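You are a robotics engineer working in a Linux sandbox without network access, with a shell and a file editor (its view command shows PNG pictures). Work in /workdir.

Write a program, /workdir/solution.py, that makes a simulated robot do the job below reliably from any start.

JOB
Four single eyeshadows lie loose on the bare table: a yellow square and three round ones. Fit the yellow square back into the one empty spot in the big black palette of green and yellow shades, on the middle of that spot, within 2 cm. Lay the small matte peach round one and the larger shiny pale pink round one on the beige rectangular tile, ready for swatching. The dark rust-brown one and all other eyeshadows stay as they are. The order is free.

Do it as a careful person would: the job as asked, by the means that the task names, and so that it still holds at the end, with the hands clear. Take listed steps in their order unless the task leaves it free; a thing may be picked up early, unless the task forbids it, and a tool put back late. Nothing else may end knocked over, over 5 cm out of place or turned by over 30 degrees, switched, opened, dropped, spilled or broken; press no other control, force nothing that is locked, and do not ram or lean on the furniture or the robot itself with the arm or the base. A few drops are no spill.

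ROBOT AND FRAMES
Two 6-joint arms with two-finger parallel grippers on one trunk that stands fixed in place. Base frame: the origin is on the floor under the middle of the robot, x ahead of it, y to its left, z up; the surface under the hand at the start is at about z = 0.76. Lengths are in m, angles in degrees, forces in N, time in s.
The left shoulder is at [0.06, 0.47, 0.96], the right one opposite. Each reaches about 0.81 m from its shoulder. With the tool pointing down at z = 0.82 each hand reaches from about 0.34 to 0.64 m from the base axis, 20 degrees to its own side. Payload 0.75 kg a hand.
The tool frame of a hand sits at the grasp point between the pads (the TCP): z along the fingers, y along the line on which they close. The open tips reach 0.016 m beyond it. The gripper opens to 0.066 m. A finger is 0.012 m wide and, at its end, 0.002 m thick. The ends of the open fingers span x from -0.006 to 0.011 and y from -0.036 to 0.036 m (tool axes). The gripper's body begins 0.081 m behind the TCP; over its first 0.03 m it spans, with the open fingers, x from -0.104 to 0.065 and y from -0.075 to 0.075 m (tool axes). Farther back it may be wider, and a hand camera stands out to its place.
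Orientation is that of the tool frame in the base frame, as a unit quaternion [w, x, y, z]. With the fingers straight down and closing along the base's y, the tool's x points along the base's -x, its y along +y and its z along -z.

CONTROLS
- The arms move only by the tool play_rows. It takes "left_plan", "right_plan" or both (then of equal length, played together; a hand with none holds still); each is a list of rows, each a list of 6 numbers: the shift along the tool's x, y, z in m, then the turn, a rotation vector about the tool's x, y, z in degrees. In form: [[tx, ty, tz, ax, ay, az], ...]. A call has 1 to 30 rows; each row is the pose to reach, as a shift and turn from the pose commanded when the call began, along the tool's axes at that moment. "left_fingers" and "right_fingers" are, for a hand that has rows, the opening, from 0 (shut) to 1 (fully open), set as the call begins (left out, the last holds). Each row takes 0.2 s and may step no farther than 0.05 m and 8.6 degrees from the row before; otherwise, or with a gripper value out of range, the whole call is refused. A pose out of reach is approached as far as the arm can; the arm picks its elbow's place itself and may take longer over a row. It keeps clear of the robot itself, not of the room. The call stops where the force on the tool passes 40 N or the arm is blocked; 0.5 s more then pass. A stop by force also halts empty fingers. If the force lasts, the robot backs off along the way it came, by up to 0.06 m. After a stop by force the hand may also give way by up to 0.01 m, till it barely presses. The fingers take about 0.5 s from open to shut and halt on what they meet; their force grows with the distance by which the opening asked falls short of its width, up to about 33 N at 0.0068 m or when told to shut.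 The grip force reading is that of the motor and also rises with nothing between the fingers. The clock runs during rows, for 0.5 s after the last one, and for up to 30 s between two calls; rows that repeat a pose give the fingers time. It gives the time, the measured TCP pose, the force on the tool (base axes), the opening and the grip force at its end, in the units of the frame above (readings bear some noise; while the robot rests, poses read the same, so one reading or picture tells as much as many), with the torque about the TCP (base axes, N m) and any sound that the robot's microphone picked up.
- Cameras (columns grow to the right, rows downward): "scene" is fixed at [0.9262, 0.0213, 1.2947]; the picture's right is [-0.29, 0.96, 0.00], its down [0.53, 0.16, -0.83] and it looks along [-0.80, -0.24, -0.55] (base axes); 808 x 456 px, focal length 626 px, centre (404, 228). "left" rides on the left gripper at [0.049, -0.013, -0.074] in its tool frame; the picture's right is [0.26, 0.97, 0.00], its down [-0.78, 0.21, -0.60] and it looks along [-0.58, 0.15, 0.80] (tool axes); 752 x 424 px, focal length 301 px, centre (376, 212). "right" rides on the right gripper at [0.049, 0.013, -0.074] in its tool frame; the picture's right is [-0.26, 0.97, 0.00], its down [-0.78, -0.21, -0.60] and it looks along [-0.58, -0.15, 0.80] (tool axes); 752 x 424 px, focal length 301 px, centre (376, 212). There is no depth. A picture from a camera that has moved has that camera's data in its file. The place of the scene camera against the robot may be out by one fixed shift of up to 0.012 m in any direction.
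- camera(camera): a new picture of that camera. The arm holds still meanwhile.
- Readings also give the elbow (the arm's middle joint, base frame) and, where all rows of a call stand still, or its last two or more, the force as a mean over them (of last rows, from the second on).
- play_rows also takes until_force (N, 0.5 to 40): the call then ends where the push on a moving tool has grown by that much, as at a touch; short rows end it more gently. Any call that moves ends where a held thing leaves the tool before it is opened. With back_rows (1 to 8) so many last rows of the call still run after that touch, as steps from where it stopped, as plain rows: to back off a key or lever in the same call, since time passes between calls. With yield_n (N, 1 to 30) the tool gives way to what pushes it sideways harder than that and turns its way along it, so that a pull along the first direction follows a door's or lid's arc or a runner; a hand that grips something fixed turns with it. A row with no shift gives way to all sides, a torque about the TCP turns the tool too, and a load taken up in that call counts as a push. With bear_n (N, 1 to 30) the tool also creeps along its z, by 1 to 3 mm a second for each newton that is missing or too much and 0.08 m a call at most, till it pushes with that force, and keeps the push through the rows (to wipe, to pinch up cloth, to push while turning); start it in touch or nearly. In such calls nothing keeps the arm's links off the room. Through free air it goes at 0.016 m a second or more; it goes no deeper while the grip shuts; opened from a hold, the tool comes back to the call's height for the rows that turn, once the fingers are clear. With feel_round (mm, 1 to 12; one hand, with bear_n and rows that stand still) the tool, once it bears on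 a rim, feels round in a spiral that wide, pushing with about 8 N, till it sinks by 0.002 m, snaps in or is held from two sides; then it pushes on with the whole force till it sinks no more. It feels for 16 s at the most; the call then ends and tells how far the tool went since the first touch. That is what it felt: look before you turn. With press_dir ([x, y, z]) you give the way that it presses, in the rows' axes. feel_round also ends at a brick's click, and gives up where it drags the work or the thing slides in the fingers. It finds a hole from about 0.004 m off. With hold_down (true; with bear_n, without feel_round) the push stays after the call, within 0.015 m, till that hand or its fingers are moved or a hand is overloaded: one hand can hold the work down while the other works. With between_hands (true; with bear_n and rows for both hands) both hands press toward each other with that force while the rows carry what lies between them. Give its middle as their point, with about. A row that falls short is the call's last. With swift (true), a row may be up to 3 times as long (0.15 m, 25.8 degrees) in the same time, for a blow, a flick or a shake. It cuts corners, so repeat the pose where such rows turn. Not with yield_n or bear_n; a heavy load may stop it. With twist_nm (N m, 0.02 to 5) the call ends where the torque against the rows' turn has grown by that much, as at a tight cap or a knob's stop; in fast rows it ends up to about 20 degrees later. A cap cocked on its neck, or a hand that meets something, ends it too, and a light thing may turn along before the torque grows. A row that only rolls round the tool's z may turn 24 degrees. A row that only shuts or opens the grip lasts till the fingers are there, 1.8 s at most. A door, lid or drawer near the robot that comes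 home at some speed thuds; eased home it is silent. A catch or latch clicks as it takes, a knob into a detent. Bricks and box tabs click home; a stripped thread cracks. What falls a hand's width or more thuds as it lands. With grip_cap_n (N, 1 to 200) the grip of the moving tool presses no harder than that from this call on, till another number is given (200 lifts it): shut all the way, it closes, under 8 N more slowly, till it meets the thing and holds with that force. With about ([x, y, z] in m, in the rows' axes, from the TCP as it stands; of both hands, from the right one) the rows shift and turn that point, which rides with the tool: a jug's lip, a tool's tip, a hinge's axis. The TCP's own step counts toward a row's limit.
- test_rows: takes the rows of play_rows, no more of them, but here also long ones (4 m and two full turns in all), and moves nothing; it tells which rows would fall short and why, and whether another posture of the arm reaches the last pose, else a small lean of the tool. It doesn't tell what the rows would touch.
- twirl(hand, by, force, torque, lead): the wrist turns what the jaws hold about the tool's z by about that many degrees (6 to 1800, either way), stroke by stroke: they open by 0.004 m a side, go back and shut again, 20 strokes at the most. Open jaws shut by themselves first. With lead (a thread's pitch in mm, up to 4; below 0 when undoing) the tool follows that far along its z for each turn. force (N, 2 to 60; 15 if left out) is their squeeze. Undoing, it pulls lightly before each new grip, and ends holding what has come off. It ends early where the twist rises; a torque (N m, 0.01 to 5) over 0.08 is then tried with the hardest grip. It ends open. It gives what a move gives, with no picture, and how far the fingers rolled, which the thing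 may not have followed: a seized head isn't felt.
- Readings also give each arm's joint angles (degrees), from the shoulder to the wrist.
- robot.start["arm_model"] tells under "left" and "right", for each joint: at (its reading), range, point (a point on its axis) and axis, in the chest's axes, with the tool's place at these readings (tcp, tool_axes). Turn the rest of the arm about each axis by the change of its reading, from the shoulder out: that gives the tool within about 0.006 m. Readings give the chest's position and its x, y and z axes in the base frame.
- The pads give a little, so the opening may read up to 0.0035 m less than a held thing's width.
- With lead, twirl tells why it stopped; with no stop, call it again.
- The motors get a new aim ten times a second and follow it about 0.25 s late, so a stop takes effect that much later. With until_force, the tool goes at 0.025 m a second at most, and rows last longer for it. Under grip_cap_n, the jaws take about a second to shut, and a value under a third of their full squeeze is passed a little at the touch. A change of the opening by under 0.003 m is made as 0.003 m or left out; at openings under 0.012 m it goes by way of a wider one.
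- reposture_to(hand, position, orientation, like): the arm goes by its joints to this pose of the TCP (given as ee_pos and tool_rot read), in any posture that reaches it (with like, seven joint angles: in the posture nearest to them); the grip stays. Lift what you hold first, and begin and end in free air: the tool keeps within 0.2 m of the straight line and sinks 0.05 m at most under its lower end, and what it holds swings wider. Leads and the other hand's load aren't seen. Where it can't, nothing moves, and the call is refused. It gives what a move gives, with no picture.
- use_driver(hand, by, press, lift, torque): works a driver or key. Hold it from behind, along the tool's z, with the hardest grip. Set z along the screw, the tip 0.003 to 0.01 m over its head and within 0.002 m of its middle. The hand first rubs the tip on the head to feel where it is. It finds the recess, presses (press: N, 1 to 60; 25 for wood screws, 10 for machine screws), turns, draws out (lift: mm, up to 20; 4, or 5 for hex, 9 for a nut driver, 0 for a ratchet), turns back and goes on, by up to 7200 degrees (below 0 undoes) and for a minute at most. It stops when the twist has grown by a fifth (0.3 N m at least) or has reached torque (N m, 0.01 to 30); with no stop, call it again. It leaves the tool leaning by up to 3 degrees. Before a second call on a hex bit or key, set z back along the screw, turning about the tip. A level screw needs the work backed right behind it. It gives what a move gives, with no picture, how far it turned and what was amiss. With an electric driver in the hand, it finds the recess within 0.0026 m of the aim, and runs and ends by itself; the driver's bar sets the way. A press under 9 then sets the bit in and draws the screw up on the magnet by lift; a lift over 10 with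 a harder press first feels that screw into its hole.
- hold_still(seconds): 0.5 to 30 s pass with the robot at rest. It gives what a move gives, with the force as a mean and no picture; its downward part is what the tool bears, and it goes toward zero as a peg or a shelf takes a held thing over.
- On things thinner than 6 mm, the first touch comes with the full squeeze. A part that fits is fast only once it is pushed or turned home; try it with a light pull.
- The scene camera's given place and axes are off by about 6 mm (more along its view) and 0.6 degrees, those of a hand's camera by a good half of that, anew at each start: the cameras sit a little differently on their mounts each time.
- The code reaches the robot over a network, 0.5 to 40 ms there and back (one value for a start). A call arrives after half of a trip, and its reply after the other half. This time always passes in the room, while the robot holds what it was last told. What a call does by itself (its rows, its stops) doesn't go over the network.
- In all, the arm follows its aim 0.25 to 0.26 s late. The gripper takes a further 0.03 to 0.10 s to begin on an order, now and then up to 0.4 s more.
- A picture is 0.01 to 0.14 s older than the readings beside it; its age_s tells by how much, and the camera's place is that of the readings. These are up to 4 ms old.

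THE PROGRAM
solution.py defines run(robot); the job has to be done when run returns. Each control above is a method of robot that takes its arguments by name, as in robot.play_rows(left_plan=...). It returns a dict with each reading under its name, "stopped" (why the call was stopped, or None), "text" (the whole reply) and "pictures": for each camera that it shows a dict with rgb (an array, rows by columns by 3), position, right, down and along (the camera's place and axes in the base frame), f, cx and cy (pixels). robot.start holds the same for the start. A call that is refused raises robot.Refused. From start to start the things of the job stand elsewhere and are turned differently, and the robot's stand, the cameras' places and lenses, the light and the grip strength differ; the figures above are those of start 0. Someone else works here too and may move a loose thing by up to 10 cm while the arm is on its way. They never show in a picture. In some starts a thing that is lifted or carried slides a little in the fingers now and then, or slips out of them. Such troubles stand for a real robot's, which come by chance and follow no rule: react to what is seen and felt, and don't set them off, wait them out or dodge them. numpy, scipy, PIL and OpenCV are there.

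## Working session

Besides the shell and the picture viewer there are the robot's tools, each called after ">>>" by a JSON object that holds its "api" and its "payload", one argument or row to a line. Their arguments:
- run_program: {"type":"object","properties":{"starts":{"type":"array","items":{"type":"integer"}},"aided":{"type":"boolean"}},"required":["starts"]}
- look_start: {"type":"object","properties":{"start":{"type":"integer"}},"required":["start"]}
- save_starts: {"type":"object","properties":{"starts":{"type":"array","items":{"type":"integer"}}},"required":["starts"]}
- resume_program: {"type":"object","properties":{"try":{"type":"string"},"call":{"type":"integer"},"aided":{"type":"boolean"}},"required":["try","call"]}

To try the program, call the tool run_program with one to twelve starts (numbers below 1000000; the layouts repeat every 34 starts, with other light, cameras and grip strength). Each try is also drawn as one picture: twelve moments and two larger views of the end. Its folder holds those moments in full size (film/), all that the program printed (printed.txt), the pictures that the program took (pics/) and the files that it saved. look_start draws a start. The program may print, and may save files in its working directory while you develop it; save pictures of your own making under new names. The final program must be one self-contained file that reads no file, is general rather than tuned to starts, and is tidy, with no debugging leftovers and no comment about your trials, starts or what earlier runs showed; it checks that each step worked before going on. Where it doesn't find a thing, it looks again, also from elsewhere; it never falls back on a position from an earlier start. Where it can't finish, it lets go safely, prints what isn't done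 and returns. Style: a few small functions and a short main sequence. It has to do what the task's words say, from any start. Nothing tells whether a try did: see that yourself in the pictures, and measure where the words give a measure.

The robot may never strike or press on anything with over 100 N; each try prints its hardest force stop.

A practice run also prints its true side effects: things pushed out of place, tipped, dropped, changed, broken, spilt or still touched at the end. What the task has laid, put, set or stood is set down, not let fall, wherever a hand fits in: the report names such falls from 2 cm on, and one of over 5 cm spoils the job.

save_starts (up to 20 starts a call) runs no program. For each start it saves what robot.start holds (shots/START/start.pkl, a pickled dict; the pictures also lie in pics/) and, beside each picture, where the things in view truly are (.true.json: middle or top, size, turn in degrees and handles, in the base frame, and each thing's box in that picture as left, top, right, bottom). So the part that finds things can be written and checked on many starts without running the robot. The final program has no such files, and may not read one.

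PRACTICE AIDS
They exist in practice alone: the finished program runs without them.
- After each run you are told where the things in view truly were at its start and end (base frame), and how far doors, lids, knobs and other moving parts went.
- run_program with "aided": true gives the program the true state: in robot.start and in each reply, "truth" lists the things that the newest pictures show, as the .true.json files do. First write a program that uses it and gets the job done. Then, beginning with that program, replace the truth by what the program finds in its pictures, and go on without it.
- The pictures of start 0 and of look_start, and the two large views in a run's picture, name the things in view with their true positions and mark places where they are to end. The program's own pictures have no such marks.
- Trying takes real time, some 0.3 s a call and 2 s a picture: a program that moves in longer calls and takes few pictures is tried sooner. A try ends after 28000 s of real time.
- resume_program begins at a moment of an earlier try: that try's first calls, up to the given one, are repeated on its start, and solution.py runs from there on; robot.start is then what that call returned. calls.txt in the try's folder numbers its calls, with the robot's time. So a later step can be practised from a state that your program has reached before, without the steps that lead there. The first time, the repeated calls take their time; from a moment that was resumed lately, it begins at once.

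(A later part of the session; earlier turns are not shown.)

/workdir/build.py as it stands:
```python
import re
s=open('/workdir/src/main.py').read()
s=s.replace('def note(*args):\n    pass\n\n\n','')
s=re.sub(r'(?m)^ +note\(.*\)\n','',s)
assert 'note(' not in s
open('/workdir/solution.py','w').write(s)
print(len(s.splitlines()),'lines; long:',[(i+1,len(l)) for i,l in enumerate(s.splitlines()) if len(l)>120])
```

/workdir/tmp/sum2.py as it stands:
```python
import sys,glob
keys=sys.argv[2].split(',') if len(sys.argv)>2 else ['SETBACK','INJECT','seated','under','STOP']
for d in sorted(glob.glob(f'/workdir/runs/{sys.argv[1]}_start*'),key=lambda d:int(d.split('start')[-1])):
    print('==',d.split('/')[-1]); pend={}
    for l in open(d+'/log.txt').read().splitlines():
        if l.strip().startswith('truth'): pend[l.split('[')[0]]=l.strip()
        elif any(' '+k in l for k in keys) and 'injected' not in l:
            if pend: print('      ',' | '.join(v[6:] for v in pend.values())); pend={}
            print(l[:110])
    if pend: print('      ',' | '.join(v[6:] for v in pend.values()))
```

>>> {"api": "run_program", "payload": {
  "starts": [13,32],
  "aided": true
}}

```text
start 13: the program ran to its end; ended at 323 s after 230 calls; force stops 0; side effects: none; picture: runs/016_start13/film.png
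truly, at the start (base frame, m): square light lemon matte eyeshadow middle [0.359, -0.311, 0.762], turned 79.0 degrees; gap among the yellow eyeshadows top [0.531, -0.3, 0.764], turned -90.0 degrees; round peach matte eyeshadow middle [0.375, -0.009, 0.762], turned 176.0 degrees; swatch tile middle [0.412, -0.204, 0.763], turned -13.0 degrees; round salmon metallic eyeshadow middle [0.41, -0.385, 0.762], turned 65.0 degrees; round dusty rust matte eyeshadow middle [0.31, -0.21, 0.762], turned -90.0 degrees; square fern green matte eyeshadow middle [0.503, -0.35, 0.766], turned -90.0 degrees; round olive shimmer eyeshadow middle [0.504, -0.403, 0.766], turned -90.0 degrees; round olive satin eyeshadow middle [0.507, -0.377, 0.766], turned -90.0 degrees; round jade satin eyeshadow middle [0.513, -0.323, 0.766], turned -90.0 degrees; round mustard satin eyeshadow middle [0.503, -0.299, 0.766], turned -90.0 degrees; round leaf green satin eyeshadow middle [0.53, -0.35, 0.766], turned -90.0 degrees; round khaki glitter eyeshadow middle [0.531, -0.404, 0.766], turned -90.0 degrees; square moss matte eyeshadow middle [0.537, -0.376, 0.766], turned -81.0 degrees; round chartreuse shimmer eyeshadow middle [0.503, -0.272, 0.766], turned -90.0 degrees; round jade satin eyeshadow middle [0.54, -0.323, 0.766], turned -90.0 degrees
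truly, at the end (base frame, m): square light lemon matte eyeshadow middle [0.414, -0.184, 0.769], turned -132.0 degrees; gap among the yellow eyeshadows top [0.533, -0.298, 0.764], turned -90.0 degrees; round peach matte eyeshadow middle [0.375, -0.009, 0.762], turned 176.0 degrees; swatch tile middle [0.411, -0.206, 0.763], turned -12.0 degrees; round salmon metallic eyeshadow middle [0.41, -0.385, 0.762], turned 65.0 degrees; release button of the pan lifter middle [0.515, -0.65, 0.88], slid to -0.0 (shut 0.0, open 0.01); recipe board middle [0.32, 0.53, 0.761], turned -90.0 degrees; magnetic pan lifter middle [0.515, -0.65, 0.822], turned -90.0 degrees; rubber stamp middle [0.415, 0.48, 0.799], turned -90.0 degrees; lifter stand middle [0.515, -0.65, 0.782], turned -90.0 degrees; face cloth middle [0.327, -0.827, 0.763], its own corners [[0.224, -0.72, 0.763], [0.219, -0.924, 0.763], [0.424, -0.93, 0.763], [0.429, -0.727, 0.764]], 100% lying open; nine-pan palette middle [0.535, -0.555, 0.765], turned 180.0 degrees; shader brush middle [0.525, -0.802, 0.784], turned 0.0 degrees; kitchen scale middle [0.59, 0.535, 0.769], turned -90.0 degrees; round olive shimmer eyeshadow middle [0.506, -0.401, 0.766], turned -90.0 degrees; nine-pan palette spine middle [0.595, -0.555, 0.761], turned to -0.0 degrees (shut 0.0, open 90.0)
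truly, parts that move: release button of the pan lifter slides from 0 (shut) to 10 (open) mm: -0 at the start, -0 to -0 on the way, -0 at the end; nine-pan palette spine turns from 0 (shut) to 90 (open) degrees: -0 at the start, -0 to -0 on the way, -0 at the end
Setback: the pan is not where it was
Setback: injected
Setback: the fingers did not come down beside the pan
Setback: the fingers did not come down beside the pan
Setback: the fingers did not come down beside the pan
Setback: injected
Setback: injected
Setback: the pan is not where it was
Setback: the pan is not where it was
Setback: the pan is not where it was
Setback: the pan is not where it was
Setback: the pan is not where it was
Setback: the pan is not where it was
Setback: the pan is not where it was
Not done: fitting the square into the palette

start 32: the program ran to its end; ended at 495 s after 292 calls; force stops 0; side effects: pan picked tipped; picture: runs/016_start32/film.png
truly, at the start (base frame, m): square light lemon matte eyeshadow middle [0.441, -0.332, 0.762], turned 76.0 degrees; gap among the yellow eyeshadows top [0.531, -0.3, 0.764], turned -90.0 degrees; round peach matte eyeshadow middle [0.311, -0.115, 0.762], turned 12.0 degrees; swatch tile middle [0.388, -0.231, 0.763], turned -58.0 degrees; round salmon metallic eyeshadow middle [0.292, -0.165, 0.762], turned -71.0 degrees; round dusty rust matte eyeshadow middle [0.31, -0.21, 0.762], turned -90.0 degrees; round scarlet matte eyeshadow middle [0.521, -0.023, 0.779], turned -90.0 degrees; round apricot satin eyeshadow middle [0.523, 0.034, 0.785], turned -90.0 degrees; round apricot matte eyeshadow middle [0.527, 0.005, 0.782], turned -90.0 degrees; square brick satin eyeshadow middle [0.521, -0.05, 0.776],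 turned -91.0 degrees; square dusty raspberry satin eyeshadow middle [0.524, 0.07, 0.788], turned -90.0 degrees; square rosewood shimmer eyeshadow middle [0.549, -0.025, 0.779], turned -91.0 degrees; round brick satin eyeshadow middle [0.547, -0.052, 0.776], turned -90.0 degrees; square apricot matte eyeshadow middle [0.557, 0.001, 0.782], turned -91.0 degrees; round burgundy metallic eyeshadow middle [0.551, 0.07, 0.788], turned -90.0 degrees; round deep watermelon pink matte eyeshadow middle [0.557, 0.036, 0.785], turned -90.0 degrees
truly, at the end (base frame, m): square light lemon matte eyeshadow middle [0.39, -0.214, 0.769], turned 22.0 degrees; gap among the yellow eyeshadows top [0.531, -0.3, 0.764], turned -90.0 degrees; round peach matte eyeshadow middle [0.311, -0.115, 0.762], turned 12.0 degrees; swatch tile middle [0.388, -0.231, 0.763], turned -58.0 degrees; round salmon metallic eyeshadow middle [0.292, -0.165, 0.762], turned -71.0 degrees; release button of the pan lifter middle [0.515, -0.65, 0.88], slid to -0.0 (shut 0.0, open 0.01); recipe board middle [0.32, 0.53, 0.761], turned -90.0 degrees; magnetic pan lifter middle [0.515, -0.65, 0.822], turned -90.0 degrees; rubber stamp middle [0.415, 0.48, 0.799], turned -90.0 degrees; lifter stand middle [0.515, -0.65, 0.782], turned -90.0 degrees; face cloth middle [0.327, -0.827, 0.763], its own corners [[0.224, -0.72, 0.763], [0.219, -0.924, 0.763], [0.424, -0.93, 0.763], [0.43, -0.727, 0.764]], 100% lying open; nine-pan palette middle [0.535, -0.555, 0.765], turned -180.0 degrees; shader brush middle [0.525, -0.802, 0.784], turned 0.0 degrees; brush rest middle [0.525, -0.815, 0.773], turned -90.0 degrees; kitchen scale middle [0.59, 0.535, 0.769], turned -90.0 degrees; blending brush middle [0.525, -0.827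, 0.784], turned 0.0 degrees
truly, parts that move: release button of the pan lifter slides from 0 (shut) to 10 (open) mm: -0 at the start, -0 to -0 on the way, -0 at the end; nine-pan palette spine turns from 0 (shut) to 90 (open) degrees: -0 at the start, -0 to -0 on the way, -0 at the end; slim violet palette lid turns from 0 (shut) to 150 (open) degrees: -0 at the start, -0 to -0 on the way, -0 at the end
Setback: injected
Setback: stopped in row 21 (right hand): the held thing left the tool; the commanded pose is now the measured one
Setback: the yellow square was not found
Setback: the yellow square was not found
Setback: the yellow square was not found
Setback: the yellow square was not found
Setback: the yellow square was not found
Setback: the yellow square was not found
Setback: the yellow square was not found
Setback: the yellow square was not found
Setback: the yellow square was not found
Setback: the yellow square was not found
Setback: the yellow square was not found
Setback: the yellow square was not found
Not done: fitting the square into the palette
```

```bash
cd /workdir; python tmp/sum2.py 016 SETBACK,INJECT,seated,under,candidate | cut -c1-130; python build.py
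```

```text
== 016_start13
        lemon matte [0.409, -0.318, 0.762] 77.0 |  peach matte [0.375, -0.009, 0.762] 176.0 | swatch tile [0.412, -0.204, 0.763] -
 11   18.5 SETBACK the pan is not where it was
 26   36.3 under -0.6761 -0.2558 0.7605 0.7600 0.7635
        lemon matte [0.459, -0.213, 0.766] 122.0
 30   44.1 INJECT square [-0.0031 -0.043 ]
 46   64.7 under -3.5964 1.8648 0.7714 0.7600 0.7635
 51   69.2 under 0.9472 0.3209 0.7668 0.7600 0.7635
 56   73.2 under -0.5963 -1.3301 0.7643 0.7600 0.7635
 56   73.2 SETBACK the fingers did not come down beside the pan
 72   95.4 under -5.0239 1.9441 0.7712 0.7600 0.7635
 77   99.8 under -0.3185 -0.0453 0.7657 0.7600 0.7635
 82  103.8 under 1.2159 -0.3205 0.7632 0.7600 0.7635
 82  103.8 SETBACK the fingers did not come down beside the pan
 98  125.8 under -5.5397 2.2613 0.7713 0.7600 0.7635
103  130.1 under 0.2668 1.4473 0.7661 0.7600 0.7635
108  134.0 under -0.1429 -0.7345 0.7638 0.7600 0.7635
108  134.0 SETBACK the fingers did not come down beside the pan
124  155.5 under -3.2016 0.8414 0.7708 0.7600 0.7635
129  159.8 under -0.3726 0.8510 0.7655 0.7600 0.7635
134  163.8 under 2.1626 -0.1337 0.7619 0.7600 0.7635
        lemon matte [0.374, -0.162, 0.766] 139.0
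138  170.6 INJECT square [0.0202 0.0392]
143  179.7 candidate [ 0.5863 -0.2914  0.    ] 187.93066 170.83203 61.96875
143  179.7 candidate [ 0.5088 -0.3479  0.    ] 128.17969 199.09375 133.44531
147  185.6 candidate [ 0.375  -0.1661  0.9076] 240.29688 219.0 114.3125
        lemon matte [0.373, -0.163, 0.766] 141.0 | swatch tile [0.412, -0.205, 0.763] -13.0
158  197.6 under -3.6377 -4.6059 0.7633 0.7606 0.7634
        lemon matte [0.37, -0.164, 0.765] 140.0 | swatch tile [0.411, -0.206, 0.763] -12.0
168  205.7 under 0.9280 1.4143 0.7644 0.7601 0.7634
        lemon matte [0.414, -0.184, 0.769] -132.0
172  215.5 INJECT square [ 0.0216 -0.0014]
181  230.8 SETBACK the pan is not where it was
189  245.5 SETBACK the pan is not where it was
197  260.1 SETBACK the pan is not where it was
205  274.7 SETBACK the pan is not where it was
213  289.3 SETBACK the pan is not where it was
221  304.1 SETBACK the pan is not where it was
229  318.7 SETBACK the pan is not where it was
== 016_start32
        lemon matte [0.441, -0.332, 0.762] 76.0 |  peach matte [0.311, -0.115, 0.762] 12.0 | swatch tile [0.388, -0.231, 0.763] -5
 16   20.9 under -0.3832 -0.6215 0.7611 0.7600 0.7635
        lemon matte [0.414, -0.28, 0.762] -57.0
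 20   29.5 INJECT square [-0.0016 -0.0393]
 35   48.2 under -0.7538 -0.1496 0.7612 0.7600 0.7635
        lemon matte [0.39, -0.214, 0.769] 22.0
 38   58.2 SETBACK stopped in row 21 (right hand): the held thing left the tool; the commanded pose is now the
 43   67.9 candidate [ 0.5034 -0.3476  0.    ] 141.03711 212.21875 140.02344
 43   67.9 candidate [ 0.5849 -0.2951  0.    ] 204.6875 181.18945 64.83984
 43   67.9 candidate [ 0.5854 -0.2711  1.5359] 221.87695 203.58398 107.375
 47   73.7 candidate [ 0.3961 -0.214   0.3491] 254.8086 254.63281 253.96875
 60   95.1 SETBACK the yellow square was not found
 64  103.7 candidate [ 0.5034 -0.3476  0.    ] 136.6875 206.15625 135.4873
 64  103.7 candidate [ 0.5854 -0.2711  1.5359] 209.08203 191.74023 102.4043
 64  103.7 candidate [ 0.5844 -0.2951  1.5359] 209.88672 185.12305 66.125
 68  109.2 candidate [ 0.396  -0.2141  0.3491] 254.59375 254.34375 253.08789
 81  131.2 SETBACK the yellow square was not found
 85  140.0 candidate [ 0.5034 -0.3476  0.    ] 142.53906 214.25781 141.0
 85  140.0 candidate [ 0.5844 -0.2951  1.5359] 219.5 193.0 69.31738
 85  140.0 candidate [ 0.5854 -0.2711  1.5359] 218.32031 200.5 106.65625
 89  145.4 candidate [ 0.396  -0.2136  0.3491] 254.8125 254.48535 253.83398
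102  166.9 SETBACK the yellow square was not found
106  175.7 candidate [ 0.5034 -0.3476  0.    ] 143.125 215.21875 141.82812
106  175.7 candidate [ 0.5844 -0.2951  1.5359] 212.8125 187.9375 67.92383
106  175.7 candidate [ 0.5854 -0.2711  1.5359] 222.33984 204.16211 108.15625
110  181.2 candidate [ 0.3961 -0.214   0.3491] 254.53125 252.84375 249.01562
123  202.8 SETBACK the yellow square was not found
127  211.5 candidate [ 0.5034 -0.3476  0.    ] 138.46875 208.40625 137.05469
127  211.5 candidate [ 0.5854 -0.2711  1.5359] 210.8125 194.0 102.8584
127  211.5 candidate [ 0.5844 -0.2951  1.5359] 214.08594 188.46875 67.44824
131  216.8 candidate [ 0.3966 -0.2135  0.3491] 254.46289 252.53906 248.2832
144  238.0 SETBACK the yellow square was not found
148  246.7 candidate [ 0.5034 -0.3476  0.    ] 127.71875 192.84375 126.33203
148  246.7 candidate [ 0.5849 -0.2951  1.5359] 192.70898 169.6875 60.03125
148  246.7 candidate [ 0.5854 -0.2711  1.5359] 196.92969 180.9375 95.484375
152  252.0 candidate [ 0.3966 -0.2136  0.3491] 254.71875 254.46094 253.32031
165  273.4 SETBACK the yellow square was not found
169  282.2 candidate [ 0.5034 -0.3476  0.    ] 124.89551 188.60156 123.484375
169  282.2 candidate [ 0.5854 -0.2951  0.    ] 192.89453 169.67578 59.881836
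169  282.2 candidate [ 0.5854 -0.2711  1.5359] 192.40625 176.67871 93.0625
173  287.7 candidate [ 0.3956 -0.2141  0.3491] 254.88574 254.67773 253.79297
186  309.2 SETBACK the yellow square was not found
190  318.0 candidate [ 0.5034 -0.3476  0.    ] 130.53711 197.0 129.40625
190  318.0 candidate [ 0.5854 -0.2951  0.    ] 195.63672 172.65625 60.9375
190  318.0 candidate [ 0.5854 -0.2711  1.5359] 203.03125 185.5625 98.125
194  323.8 candidate [ 0.3961 -0.2141  0.3491] 254.67188 254.5 253.60352
207  345.4 SETBACK the yellow square was not found
211  354.2 candidate [ 0.5034 -0.3476  0.    ] 136.07031 205.1875 135.0
211  354.2 candidate [ 0.5854 -0.2951  0.    ] 198.76172 175.7207 62.47461
211  354.2 candidate [ 0.5854 -0.2711  1.5359] 215.84375 197.71191 104.0
215  359.8 candidate [ 0.3961 -0.2141  0.3491] 254.6582 254.34375 253.65625
228  381.4 SETBACK the yellow square was not found
232  390.2 candidate [ 0.5034 -0.3476  0.    ] 134.71875 203.07031 133.56055
232  390.2 candidate [ 0.5854 -0.2951  0.    ] 205.4375 181.08594 64.265625
232  390.2 candidate [ 0.5854 -0.2711  1.5359] 207.72461 190.96875 100.92383
236  395.7 candidate [ 0.396  -0.2141  0.3491] 254.63184 254.35352 253.64844
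249  417.7 SETBACK the yellow square was not found
253  426.5 candidate [ 0.5034 -0.3476  0.    ] 133.14648 200.92188 131.625
253  426.5 candidate [ 0.5854 -0.2951  0.    ] 202.8125 179.01758 63.710938
253  426.5 candidate [ 0.5854 -0.2711  1.5359] 206.72656 190.0625 100.05078
257  432.1 candidate [ 0.396  -0.2141  0.3491] 254.85352 254.80957 254.0
270  454.0 SETBACK the yellow square was not found
274  462.8 candidate [ 0.5034 -0.3476  0.    ] 130.375 196.4375 128.42188
274  462.8 candidate [ 0.5854 -0.2951  0.    ] 205.46191 180.38574 64.10742
274  462.8 candidate [ 0.5854 -0.2711  1.5359] 200.42969 184.55469 97.0
278  468.3 candidate [ 0.396  -0.2141  0.3491] 254.71875 254.50977 253.95703
291  490.0 SETBACK the yellow square was not found
1047 lines; long: [(682, 122)]
```

```bash
cd /workdir && wc -l src/main.py && sed -n 1,420p src/main.py
```

```text
1069 src/main.py
"""Fits the loose yellow eyeshadow into its palette and lays the two pale round ones on the tile.

The scene camera tells what lies where. Each hand then closes in by its own camera: the outline
of a pan shows how the hand is really tilted and how high it is, and the outline of the fingers
shows where the camera sits. Lengths are in m and angles in radians.
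"""
from contextlib import suppress
from copy import copy
from dataclasses import dataclass
from itertools import product

import cv2
import numpy as np
from scipy.ndimage import gaussian_filter1d, map_coordinates
from scipy.optimize import least_squares, minimize
from scipy.spatial.transform import Rotation

TABLE = 0.76
RADIUS, PAN_HEIGHT = 0.013, 0.0035          # half the width of a pan, and its height
PAN_TOP = TABLE + PAN_HEIGHT
TILE_SIZE, TILE_TOP = np.array([0.10, 0.07]), TABLE + 0.007
PALETTE_TOP = TABLE + 0.0075                # of the pans in the palette
WORK_AREA = np.array([[0.18, -0.60], [0.80, 0.36]])
CARRY = TABLE + 0.026                       # low, so that a pan that slips comes to no harm

TIP = np.array([0, 0, 0.016])               # the fingertips in the tool frame
FINGER_PARTS = [                            # blade and root of a finger, from its tip
    np.array([[5, 0, 0], [-5, 0, 0], [5, 2, 0], [12, 19, -41], [-30, 7, -70]]) / 1000,
    np.array([[10, 18, -40], [10, 200, -40], [-100, 200, -60], [-30, 7, -70]]) / 1000]
HELD_PAN = np.array([[x, y, z] for x in (-0.018, 0.018) for y in (-0.014, 0.014) for z in (0, -0.004)])
FULL_OPENING, GRIP_OPENING = 0.066, 0.042
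GRIP_FORCE = 15
ARM_SPAN, HAND_LENGTH = 0.588, 0.216        # shoulder to wrist with a bent elbow; wrist to tips
REACH = 0.605                               # from the shoulder, with the hand nearly upright
JOINTS = [0, 1, 3, 4, 5, 6]
FRICTION = np.radians([0.18, 1.1, 0.45, 0.15, 0.4, 0.3])    # how far a joint trails its command
SAG = np.radians([0, -0.9, 0.45, 0, -0.45, 0])
ARM_DOUBT, PAN_DOUBT = (0.04, 0.04, 0.005), (0.12, 0.12, 0.003)     # in tilt about x and y, and in height


class Setback(Exception):
    """A step did not work out, and the table has to be looked at afresh."""


@dataclass(eq=False)
class Thing:
    kind: str                               # "square", "round" or "tile"
    xy: np.ndarray
    yaw: float = 0.0
    paleness: float = 1.0                   # blue over red
    z: float = PAN_TOP

    def distance(self, places):
        if self.kind == "tile":
            return box_distance(places, self.xy, self.yaw, TILE_SIZE / 2)
        return length(places - self.xy) - 1.2 * RADIUS


def note(*args):
    pass


# ---------------------------------------------------------------- geometry

def length(vector):
    return np.linalg.norm(vector, axis=-1)


def direction(angle):
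    return np.stack([np.cos(angle), np.sin(angle)], -1)


def bearing(vector):
    return np.arctan2(vector[1], vector[0])


def wrap(angle, period):
    return (angle + period / 2) % period - period / 2


def turn(vector):
    return Rotation.from_rotvec(vector).as_matrix()


def turn_between(start, end):
    return Rotation.from_matrix(end @ start.T).as_rotvec()


def hand_axes(heading, lean=0.0):
    """Tool axes with the fingers down, leaning along the heading and closing across it."""
    return turn([0, 0, heading]) @ turn([0, np.pi - lean, 0])


def box_distance(points, centre, yaw, half):
    """Signed distance of points from a rectangle."""
    over = np.abs((points - centre) @ turn([0, 0, yaw])[:2, :2]) - half
    return length(np.maximum(over, 0)) + np.minimum(over.max(-1), 0)


# ---------------------------------------------------------------- pictures

class View:
    """A picture, the pose of its camera and the pixels that the fingers leave free."""

    def __init__(self, picture):
        self.rgb = np.asarray(picture["rgb"], np.float32)
        self.position = np.array(picture["position"], float)
        axes = np.array([picture[name] for name in ("right", "down", "along")]).T
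        self.axes = Rotation.from_matrix(axes).as_matrix()
        self.focal = picture["f"]
        self.middle = np.array([picture["cx"], picture["cy"]]) - 0.5
        self.free = np.ones(self.rgb.shape[:2], np.uint8)
        self.pivot = self.position.copy()

    def project(self, points):
        local = (points - self.position) @ self.axes
        return self.middle + self.focal * local[..., :2] / np.maximum(local[..., 2:], 1e-4)

    def pixels(self, xy, z):
        return self.project(np.concatenate([xy, np.full_like(xy[..., :1], z)], -1))

    def corrected(self, correction):
        """The camera's pose after a tilt about x and y round the pivot, and a rise."""
        tilt = turn([correction[0], correction[1], 0])
        return self.pivot + tilt @ (self.position - self.pivot) + [0, 0, correction[2]], tilt @ self.axes

    def correct(self, correction):
        self.position, self.axes = self.corrected(correction)
        self.pivot = self.pivot + [0, 0, correction[2]]

    def ground(self, pixels, z, correction=(0, 0, 0)):
        position, axes = self.corrected(correction)
        rays = np.c_[(pixels - self.middle) / self.focal, np.ones(len(pixels))] @ axes.T
        return position[:2] + rays[:, :2] * (z - position[2]) / rays[:, 2:]

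    def hide(self, points, margin):
        hull = cv2.convexHull(self.project(points).clip(-5000, 5000).astype(np.int32))
        cv2.fillPoly(self.free, [hull], 0)
        cv2.polylines(self.free, [hull], True, 0, 2 * margin)

    def plan(self, area, z, step):
        """The area seen from straight above: its colours, where it is seen, and each pixel's place."""
        xy = np.stack(np.meshgrid(*[np.arange(low, high, step) for low, high in area.T], indexing="ij"), -1)
        pixels = self.pixels(xy, z).astype(np.float32)
        seen = cv2.remap(self.free, pixels, None, cv2.INTER_NEAREST) > 0
        return cv2.remap(self.rgb, pixels, None, cv2.INTER_LINEAR), seen, xy


def sample(image, pixels, order=1):
    return map_coordinates(image, [pixels[..., 1], pixels[..., 0]], order=order)


def around(centre, half):
    return np.array([centre - half, centre + half])


def disc(size):
    return cv2.getStructuringElement(cv2.MORPH_ELLIPSE, (size, size))


def warmth(rgb):
    """High on the pans and the tile, low on the dark table and in its bluish glare."""
    return rgb[..., 0] - 0.4 * rgb[..., 2]


def identify(contour, rgb, seen, xy):
    """The pan or tile that a bright patch in a plan of 1 mm a pixel is, or None."""
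    area = cv2.contourArea(contour)
    if not 330 < area < 9500 or area < 0.9 * cv2.contourArea(cv2.convexHull(contour)):
        return None
    points = contour[:, 0, ::-1].astype(np.float32)
    centre, sides, degrees = cv2.minAreaRect(points)
    inside = cv2.drawContours(np.zeros(seen.shape, np.uint8), [contour], 0, 1, -1)
    border = (cv2.dilate(inside, np.ones((9, 9))) > cv2.dilate(inside, np.ones((5, 5))))
    colour = np.median(rgb[inside > 0], axis=0)
    whole = seen[border].mean() > 0.9 and inside.sum() == inside[1:-1, 1:-1].sum()
    if not whole or warmth(colour) < np.percentile(warmth(rgb[border]), 70) + 25:
        return None
    place = xy[0, 0] + 0.001 * np.array(centre)
    if np.all(np.abs(0.001 * np.sort(sides)[::-1] / TILE_SIZE - 1) < 0.22) and area > 0.8 * np.prod(sides):
        return Thing("tile", place, np.radians(degrees + 90 * (sides[1] > sides[0])))
    if min(sides) < 20 or max(sides) > 33:
        return None
    spokes = (points - centre) @ [1, 1j]
    corners = np.mean((np.abs(spokes) / np.abs(spokes).mean() - 1) * (spokes / np.abs(spokes)) ** 4)
    square = abs(corners) > 0.03 and colour[1] > 0.75 * colour[0]
    return Thing("square" if square else "round", place, np.angle(-corners) / 4, colour[2] / colour[0])


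def spot(view, area):
    """The pans and tiles that stand out from the table at several levels of brightness."""
    rgb, seen, xy = view.plan(area, PAN_TOP, 0.001)
    warm = cv2.GaussianBlur(warmth(rgb), (0, 0), 0.7)
    groups = []
    for level, size in product(range(30, 200, 8), (7, 35)):
        mask = cv2.morphologyEx(((warm > level) & seen).astype(np.uint8), cv2.MORPH_OPEN, disc(size))
        for contour in cv2.findContours(mask, cv2.RETR_EXTERNAL, cv2.CHAIN_APPROX_NONE)[0]:
            thing = identify(contour, rgb, seen, xy)
            if thing and (thing.kind == "tile") == (size > 7):
                group = next((g for g in groups if length(g[0].xy - thing.xy) < 0.008
                              and (g[0].kind == "tile") == (thing.kind == "tile")), None)
                groups.append([thing]) if group is None else group.append(thing)
    return [group[len(group) // 2] for group in groups if len(group) > 1]


def outline(shape, square, offsets):
    """Points across the rim of a pan (x, y, yaw): 72 places round it, by the outward offsets."""
    index = np.arange(72)
    angles = shape[2] + (index // 18 * np.pi / 2 if square else index * np.pi / 36)
    along = (index % 18 / 8.5 - 1) * 0.8 * RADIUS * square
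    feet = shape[:2] + direction(angles + np.pi / 2) * along[:, None]
    return feet[:, None] + direction(angles)[:, None] * (RADIUS + offsets)[:, None]


def rim_pixels(view, shape, square, z, width):
    """Where the picture falls off most steeply across the rim of a pan, its visible wall allowed for."""
    points = outline(shape, square, np.linspace(-width, width, 41))
    points = points[sample(view.free, view.pixels(points, z), 0).all(1)]
    if not len(points):
        return np.zeros((0, 2))
    pixels, warm = view.pixels(points, z), view.rgb @ np.float32([0.6, 0.4, -0.4])
    spacing = length(pixels[:, 1] - pixels[:, 0])

    def fall(image, across):
        return -gaussian_filter1d(sample(image, across), 0.5 / np.median(spacing), order=1) / spacing[:, None]

    top, foot = fall(warm, pixels), fall(warm, view.pixels(points, z - PAN_HEIGHT))
    blue = fall(view.rgb[..., 2], pixels)
    top = np.where((top.max(1) > 0.35 * blue.max(1))[:, None], top, blue)
    wall = np.sum((view.position[:2] - points[:, 20]) * (points[:, 1] - points[:, 0]), -1) > 0
    steps = np.sqrt(top.clip(0)) + 0.65 * wall[:, None] * np.sqrt(foot.clip(0))
    rows, near = np.arange(len(top)), steps[:, 3:-3].argmax(1) + 3
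    best = near - 2 + top[rows[:, None], near[:, None] + np.arange(-2, 3)].argmax(1)
    before, peak, after = (top[rows, best + k] for k in (-1, 0, 1))
    part = np.clip(0.5 * (before - after) / np.minimum(before - 2 * peak + after, -1e-6), -1, 1)
    found = pixels[rows, best] + part[:, None] * (pixels[rows, best + 1] - pixels[rows, best])
    return found[(peak > 3.5) & (best > 1) & (best < 39)]


def following(edges, arc):
    """How well the edges of a plan follow this arc of an outline, for each place of its middle."""
    kernel, ways = np.zeros((81, 81), complex), ((arc[:, 2:] - arc[:, :1]) @ [1000, 1000j]) ** 2
    np.add.at(kernel, tuple(np.rint(arc / 0.0005 + 40).astype(int).T), ways.T / (3 * len(arc)))
    return sum(cv2.filter2D(part(edges).copy(), -1, part(kernel).copy()) for part in (np.real, np.imag))


def trace(view, area, z, square, least, arcs=1):
    """Poses (x, y, yaw) at which the picture's edges follow the outline of a pan, the best first.

    Cut into arcs, the outline is judged by the weaker half of them: it may be faint but must be whole.
    """
    rgb, seen, xy = view.plan(area, z, 0.0005)
    smooth = cv2.GaussianBlur(np.log(rgb + 20), (0, 0), 1.0)
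    slopes = cv2.Sobel(smooth, -1, 0, 1) + 1j * cv2.Sobel(smooth, -1, 1, 0)
    edges = seen * (slopes ** 2).sum(-1) / ((np.abs(slopes) ** 2).sum(-1) + 0.02 / arcs)
    yaws, scores = np.radians(np.arange(0, 90 if square else 1, 4)), []
    for yaw in yaws:
        rim = outline(np.array([0, 0, yaw]), square, np.linspace(-0.0005, 0.0005, 3))
        fits = np.sort([following(edges, arc) for arc in np.split(rim, arcs)], 0)
        scores.append(fits[:(arcs + 1) // 2].mean(0))
    score, yaw = np.max(scores, 0), yaws[np.argmax(scores, 0)]
    peaks = (score == cv2.dilate(score, np.ones((25, 25)))) & (score > least)
    note("trace", np.sort(score[(score == cv2.dilate(score, np.ones((25, 25))))])[::-1][:5])
    return np.c_[xy[peaks], yaw[peaks]][np.argsort(-score[peaks])]


def fit_pans(view, shapes, square, z, doubt=ARM_DOUBT):
    """Fits pans (x, y, yaw) with level tops at height z, and corrects the view to agree with them.

    Gives the pans whose rims were found, and the correction (tilt about x and y, rise).
    """
    shapes, total = np.array(shapes, float).reshape(-1, 3), np.zeros(3)
    for width, tolerance in ((0.0035, 0.001), (0.002, 0.0005), (0.0012, 0.0004)):
        rims = [rim_pixels(view, shape, square, z, width) for shape in shapes]
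        shapes, rims = shapes[[len(rim) > 24 for rim in rims]], [rim for rim in rims if len(rim) > 24]
        if not rims:
            break
        owner = np.repeat(np.arange(len(rims)), [len(rim) for rim in rims])
        pixels, centres = np.concatenate(rims), view.pixels(shapes[:, :2], z)

        def placed(x):
            return np.c_[view.ground(centres, z, x[:3]), shapes[:, 2]] + x[3:].reshape(-1, 3) * [1, 1, square]

        def misfit(x):
            points, pans = view.ground(pixels, z, x[:3]), placed(x)
            gaps = (box_distance(points, pans[0, :2], pans[0, 2], RADIUS) if square
                    else length(points - pans[owner, :2]) - RADIUS)
            gaps = np.sign(gaps) * np.sqrt(np.log1p((gaps / 0.0002) ** 2))
            return np.r_[0.5 * gaps, (total + x[:3]) / doubt, x[3:]]

        x = least_squares(misfit, np.zeros(3 + shapes.size), method="lm", x_scale=0.001, max_nfev=600).x
        close = np.abs(misfit(x)[:len(owner)]) < 0.5 * np.sqrt(np.log1p((tolerance / 0.0002) ** 2))
        shapes = placed(x)[np.bincount(owner, close) > 24]
        view.correct(x[:3])
        total += x[:3]
    return shapes, total


def fit_near(view, top, square, least, doubt):
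    """The pose of the pan whose top is about here, and the correction that makes it level at this height."""
    traced = trace(view, around(top[:2], 0.032), top[2], square, least)
    fitted, correction = fit_pans(view, traced[length(traced[:, :2] - top[:2]) < 0.012][:1], square, top[2], doubt)
    note("fit", top, fitted, correction)
    if not len(fitted):
        raise Setback("the pan is not where it was")
    return fitted[0], correction


def locate(view, top, square):
    """The middle of a pan's top, its yaw and its tilt, however it lies or is held near this place."""
    probe = copy(view)
    probe.pivot = top
    pose, correction = fit_near(probe, top, square, 0.3, PAN_DOUBT)
    top = view.position + view.axes @ probe.axes.T @ (np.r_[pose[:2], top[2]] - probe.position)
    return top, pose[2], length(correction[:2])


def colour_at(view, xy, z):
    return np.median(view.plan(around(xy, 0.007), z, 0.001)[0], (0, 1))


def yellow_squares(view, centre, z):
    """The poses of the yellow square pans about this place, whatever they lie on."""
    for pose in trace(view, around(centre, 0.08), z, True, 0.78):
        red, green, blue = colour_at(view, pose[:2], z)
        note("candidate", pose, red, green, blue)
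        if red > 0.9 * green > blue:
            yield pose


def bareness(rgb, seen, size):
    """Low where the palette's black floor shows, with or without glare, and high on any shade."""
    shade = np.where(seen, rgb[..., :2].max(-1) - 0.8 * rgb[..., 2], 100)
    return cv2.filter2D(shade, -1, disc(size) / disc(size).sum())


def find_palette(view):
    """How far ahead the green and yellow pans begin, and the barest place among them."""
    rgb, seen, xy = view.plan(WORK_AREA, PALETTE_TOP, 0.002)
    red, green, blue = np.moveaxis(rgb, -1, 0)
    mask = seen & (green > np.maximum(blue, (red + blue) / 2 + 15)) & (green > 0.75 * red)
    mask = cv2.morphologyEx((mask & (green > 1.45 * np.minimum(red, blue))).astype(np.uint8), cv2.MORPH_OPEN, disc(5))
    if mask.sum() < 600:
        return None
    labels = cv2.connectedComponents(cv2.dilate(mask, disc(9)))[1]
    field = cv2.morphologyEx(mask * (labels == np.bincount(labels[mask > 0]).argmax()), cv2.MORPH_CLOSE, disc(31))
    inner = cv2.erode(field, disc(13)) > 0
    return (xy[field > 0][:, 0].min(), xy[inner][bareness(rgb, seen, 13)[inner].argmin()]) if inner.any() else None


def palette_pans(view, centre):
    """The round pans of the palette near this place, and the correction that they give the view."""
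    pans, total = np.zeros((0, 3)), np.zeros(3)
    for _ in range(2):
        circles = trace(view, around(centre, 0.07), PALETTE_TOP, False, 0.6)
        pans, correction = fit_pans(view, circles, False, PALETTE_TOP)
        total += correction
    return pans, total


def room(place, yaw, pans):
    """What a square pan at this place leaves free toward the nearest of the round pans."""
    return box_distance(pans[:, :2] - place[..., None, :], 0, yaw, RADIUS).min(-1) - RADIUS


def find_gap(view, pans):
    """The roomiest pose (x, y, yaw) for a square in the bare spot that the round pans ring, or None."""
    if len(pans) < 6:
        return None
    rgb, seen, xy = view.plan(np.array([pans[:, :2].min(0), pans[:, :2].max(0)]), PALETTE_TOP, 0.001)
    distances = length(xy[:, :, None] - pans[:, :2])
    free = seen & (distances.min(-1) > 2 * RADIUS - 0.003) & ((distances < 0.04).sum(-1) > 4)
    bare = bareness(rgb, seen, 19)
    if not free.any() or bare[free].min() > 0.6 * np.median(bare[distances.min(-1) < 0.003]):
        return None
    places = xy[free][bare[free].argmin()] + np.mgrid[-24:25, -24:25].reshape(2, -1).T * 0.00025
    yaw = max(np.radians(np.arange(-45, 45)), key=lambda angle: room(places, angle, pans).max())
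    return np.r_[places[room(places, yaw, pans).argmax()], yaw]


def ringed(gap, pans):
    """Whether the pans that were found close all round the gap."""
    angles = np.sort([bearing(pan - gap) for pan in pans if length(pan[:2] - gap[:2]) < 0.04])
    return np.diff(np.r_[angles, angles[0] + 2 * np.pi]).max() < 1.4


def match_tile(view, tile):
    """Brings the tile's pose up to date, from as much of it as the fingers leave in view."""
    rgb, seen, xy = view.plan(around(tile.xy, 0.11), TILE_TOP, 0.002)
    warm = cv2.morphologyEx(warmth(rgb) * (seen & (rgb[..., 0] >= rgb[..., 2])), cv2.MORPH_OPEN, disc(3))
    bright = warm > max(0.4 * cv2.erode(warm, disc(11)).max(), 30)
    evidence = np.where(bright, 1, -1).astype(np.float32) * seen
    grid, best = np.moveaxis(np.mgrid[-32:33, -32:33], 0, -1) * 0.002, (-np.inf, None)
    for swing in np.radians(np.arange(-14, 15, 2)):
        fit = cv2.filter2D(evidence, -1, np.float32(box_distance(grid, 0, tile.yaw + swing, TILE_SIZE / 2) < 0))
        fit -= 500 * length(xy - tile.xy) + 30 * abs(swing) + 1e4 * (length(xy - tile.xy) > 0.05)
        if fit.max() > best[0]:
            best = fit.max(), Thing("tile", xy.reshape(-1, 2)[fit.argmax()], tile.yaw + swing)
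    outside = best[1].distance(xy)
    inner, outer = seen & (outside < -0.004), seen & (outside > 0.006) & (outside < 0.016)
    note("tile", best[0], best[1], inner.sum(), outer.sum(), bright[inner].mean(), bright[outer].mean())
    if inner.sum() < 200 or outer.sum() < 100 or bright[inner].mean() < 0.88 or bright[outer].mean() > 0.25:
        raise Setback("the tile is not where it was")
    tile.xy, tile.yaw = best[1].xy, best[1].yaw


# ---------------------------------------------------------------- arms

def finger_edges(opening):
    """The straight edges of the fingers' outline in the tool frame: start, end and the way out."""
    edges = []
    for side in (-1, 1):
        near, far, back = (np.array([x, side * (opening / 2 + y), TIP[2]])
                           for x, y in ((0.0048, 0), (-0.0048, 0), (0.0048, 0.0018)))
        edges += [(near, far, [0, -side, 0]),
                  (far, far + [-0.0123, side * 0.0036, -0.035], [0, -side, 0]),
                  (back, back + [0.004, side * 0.0075, -0.018], [1, 0, 0])]
    return np.array(edges)
```

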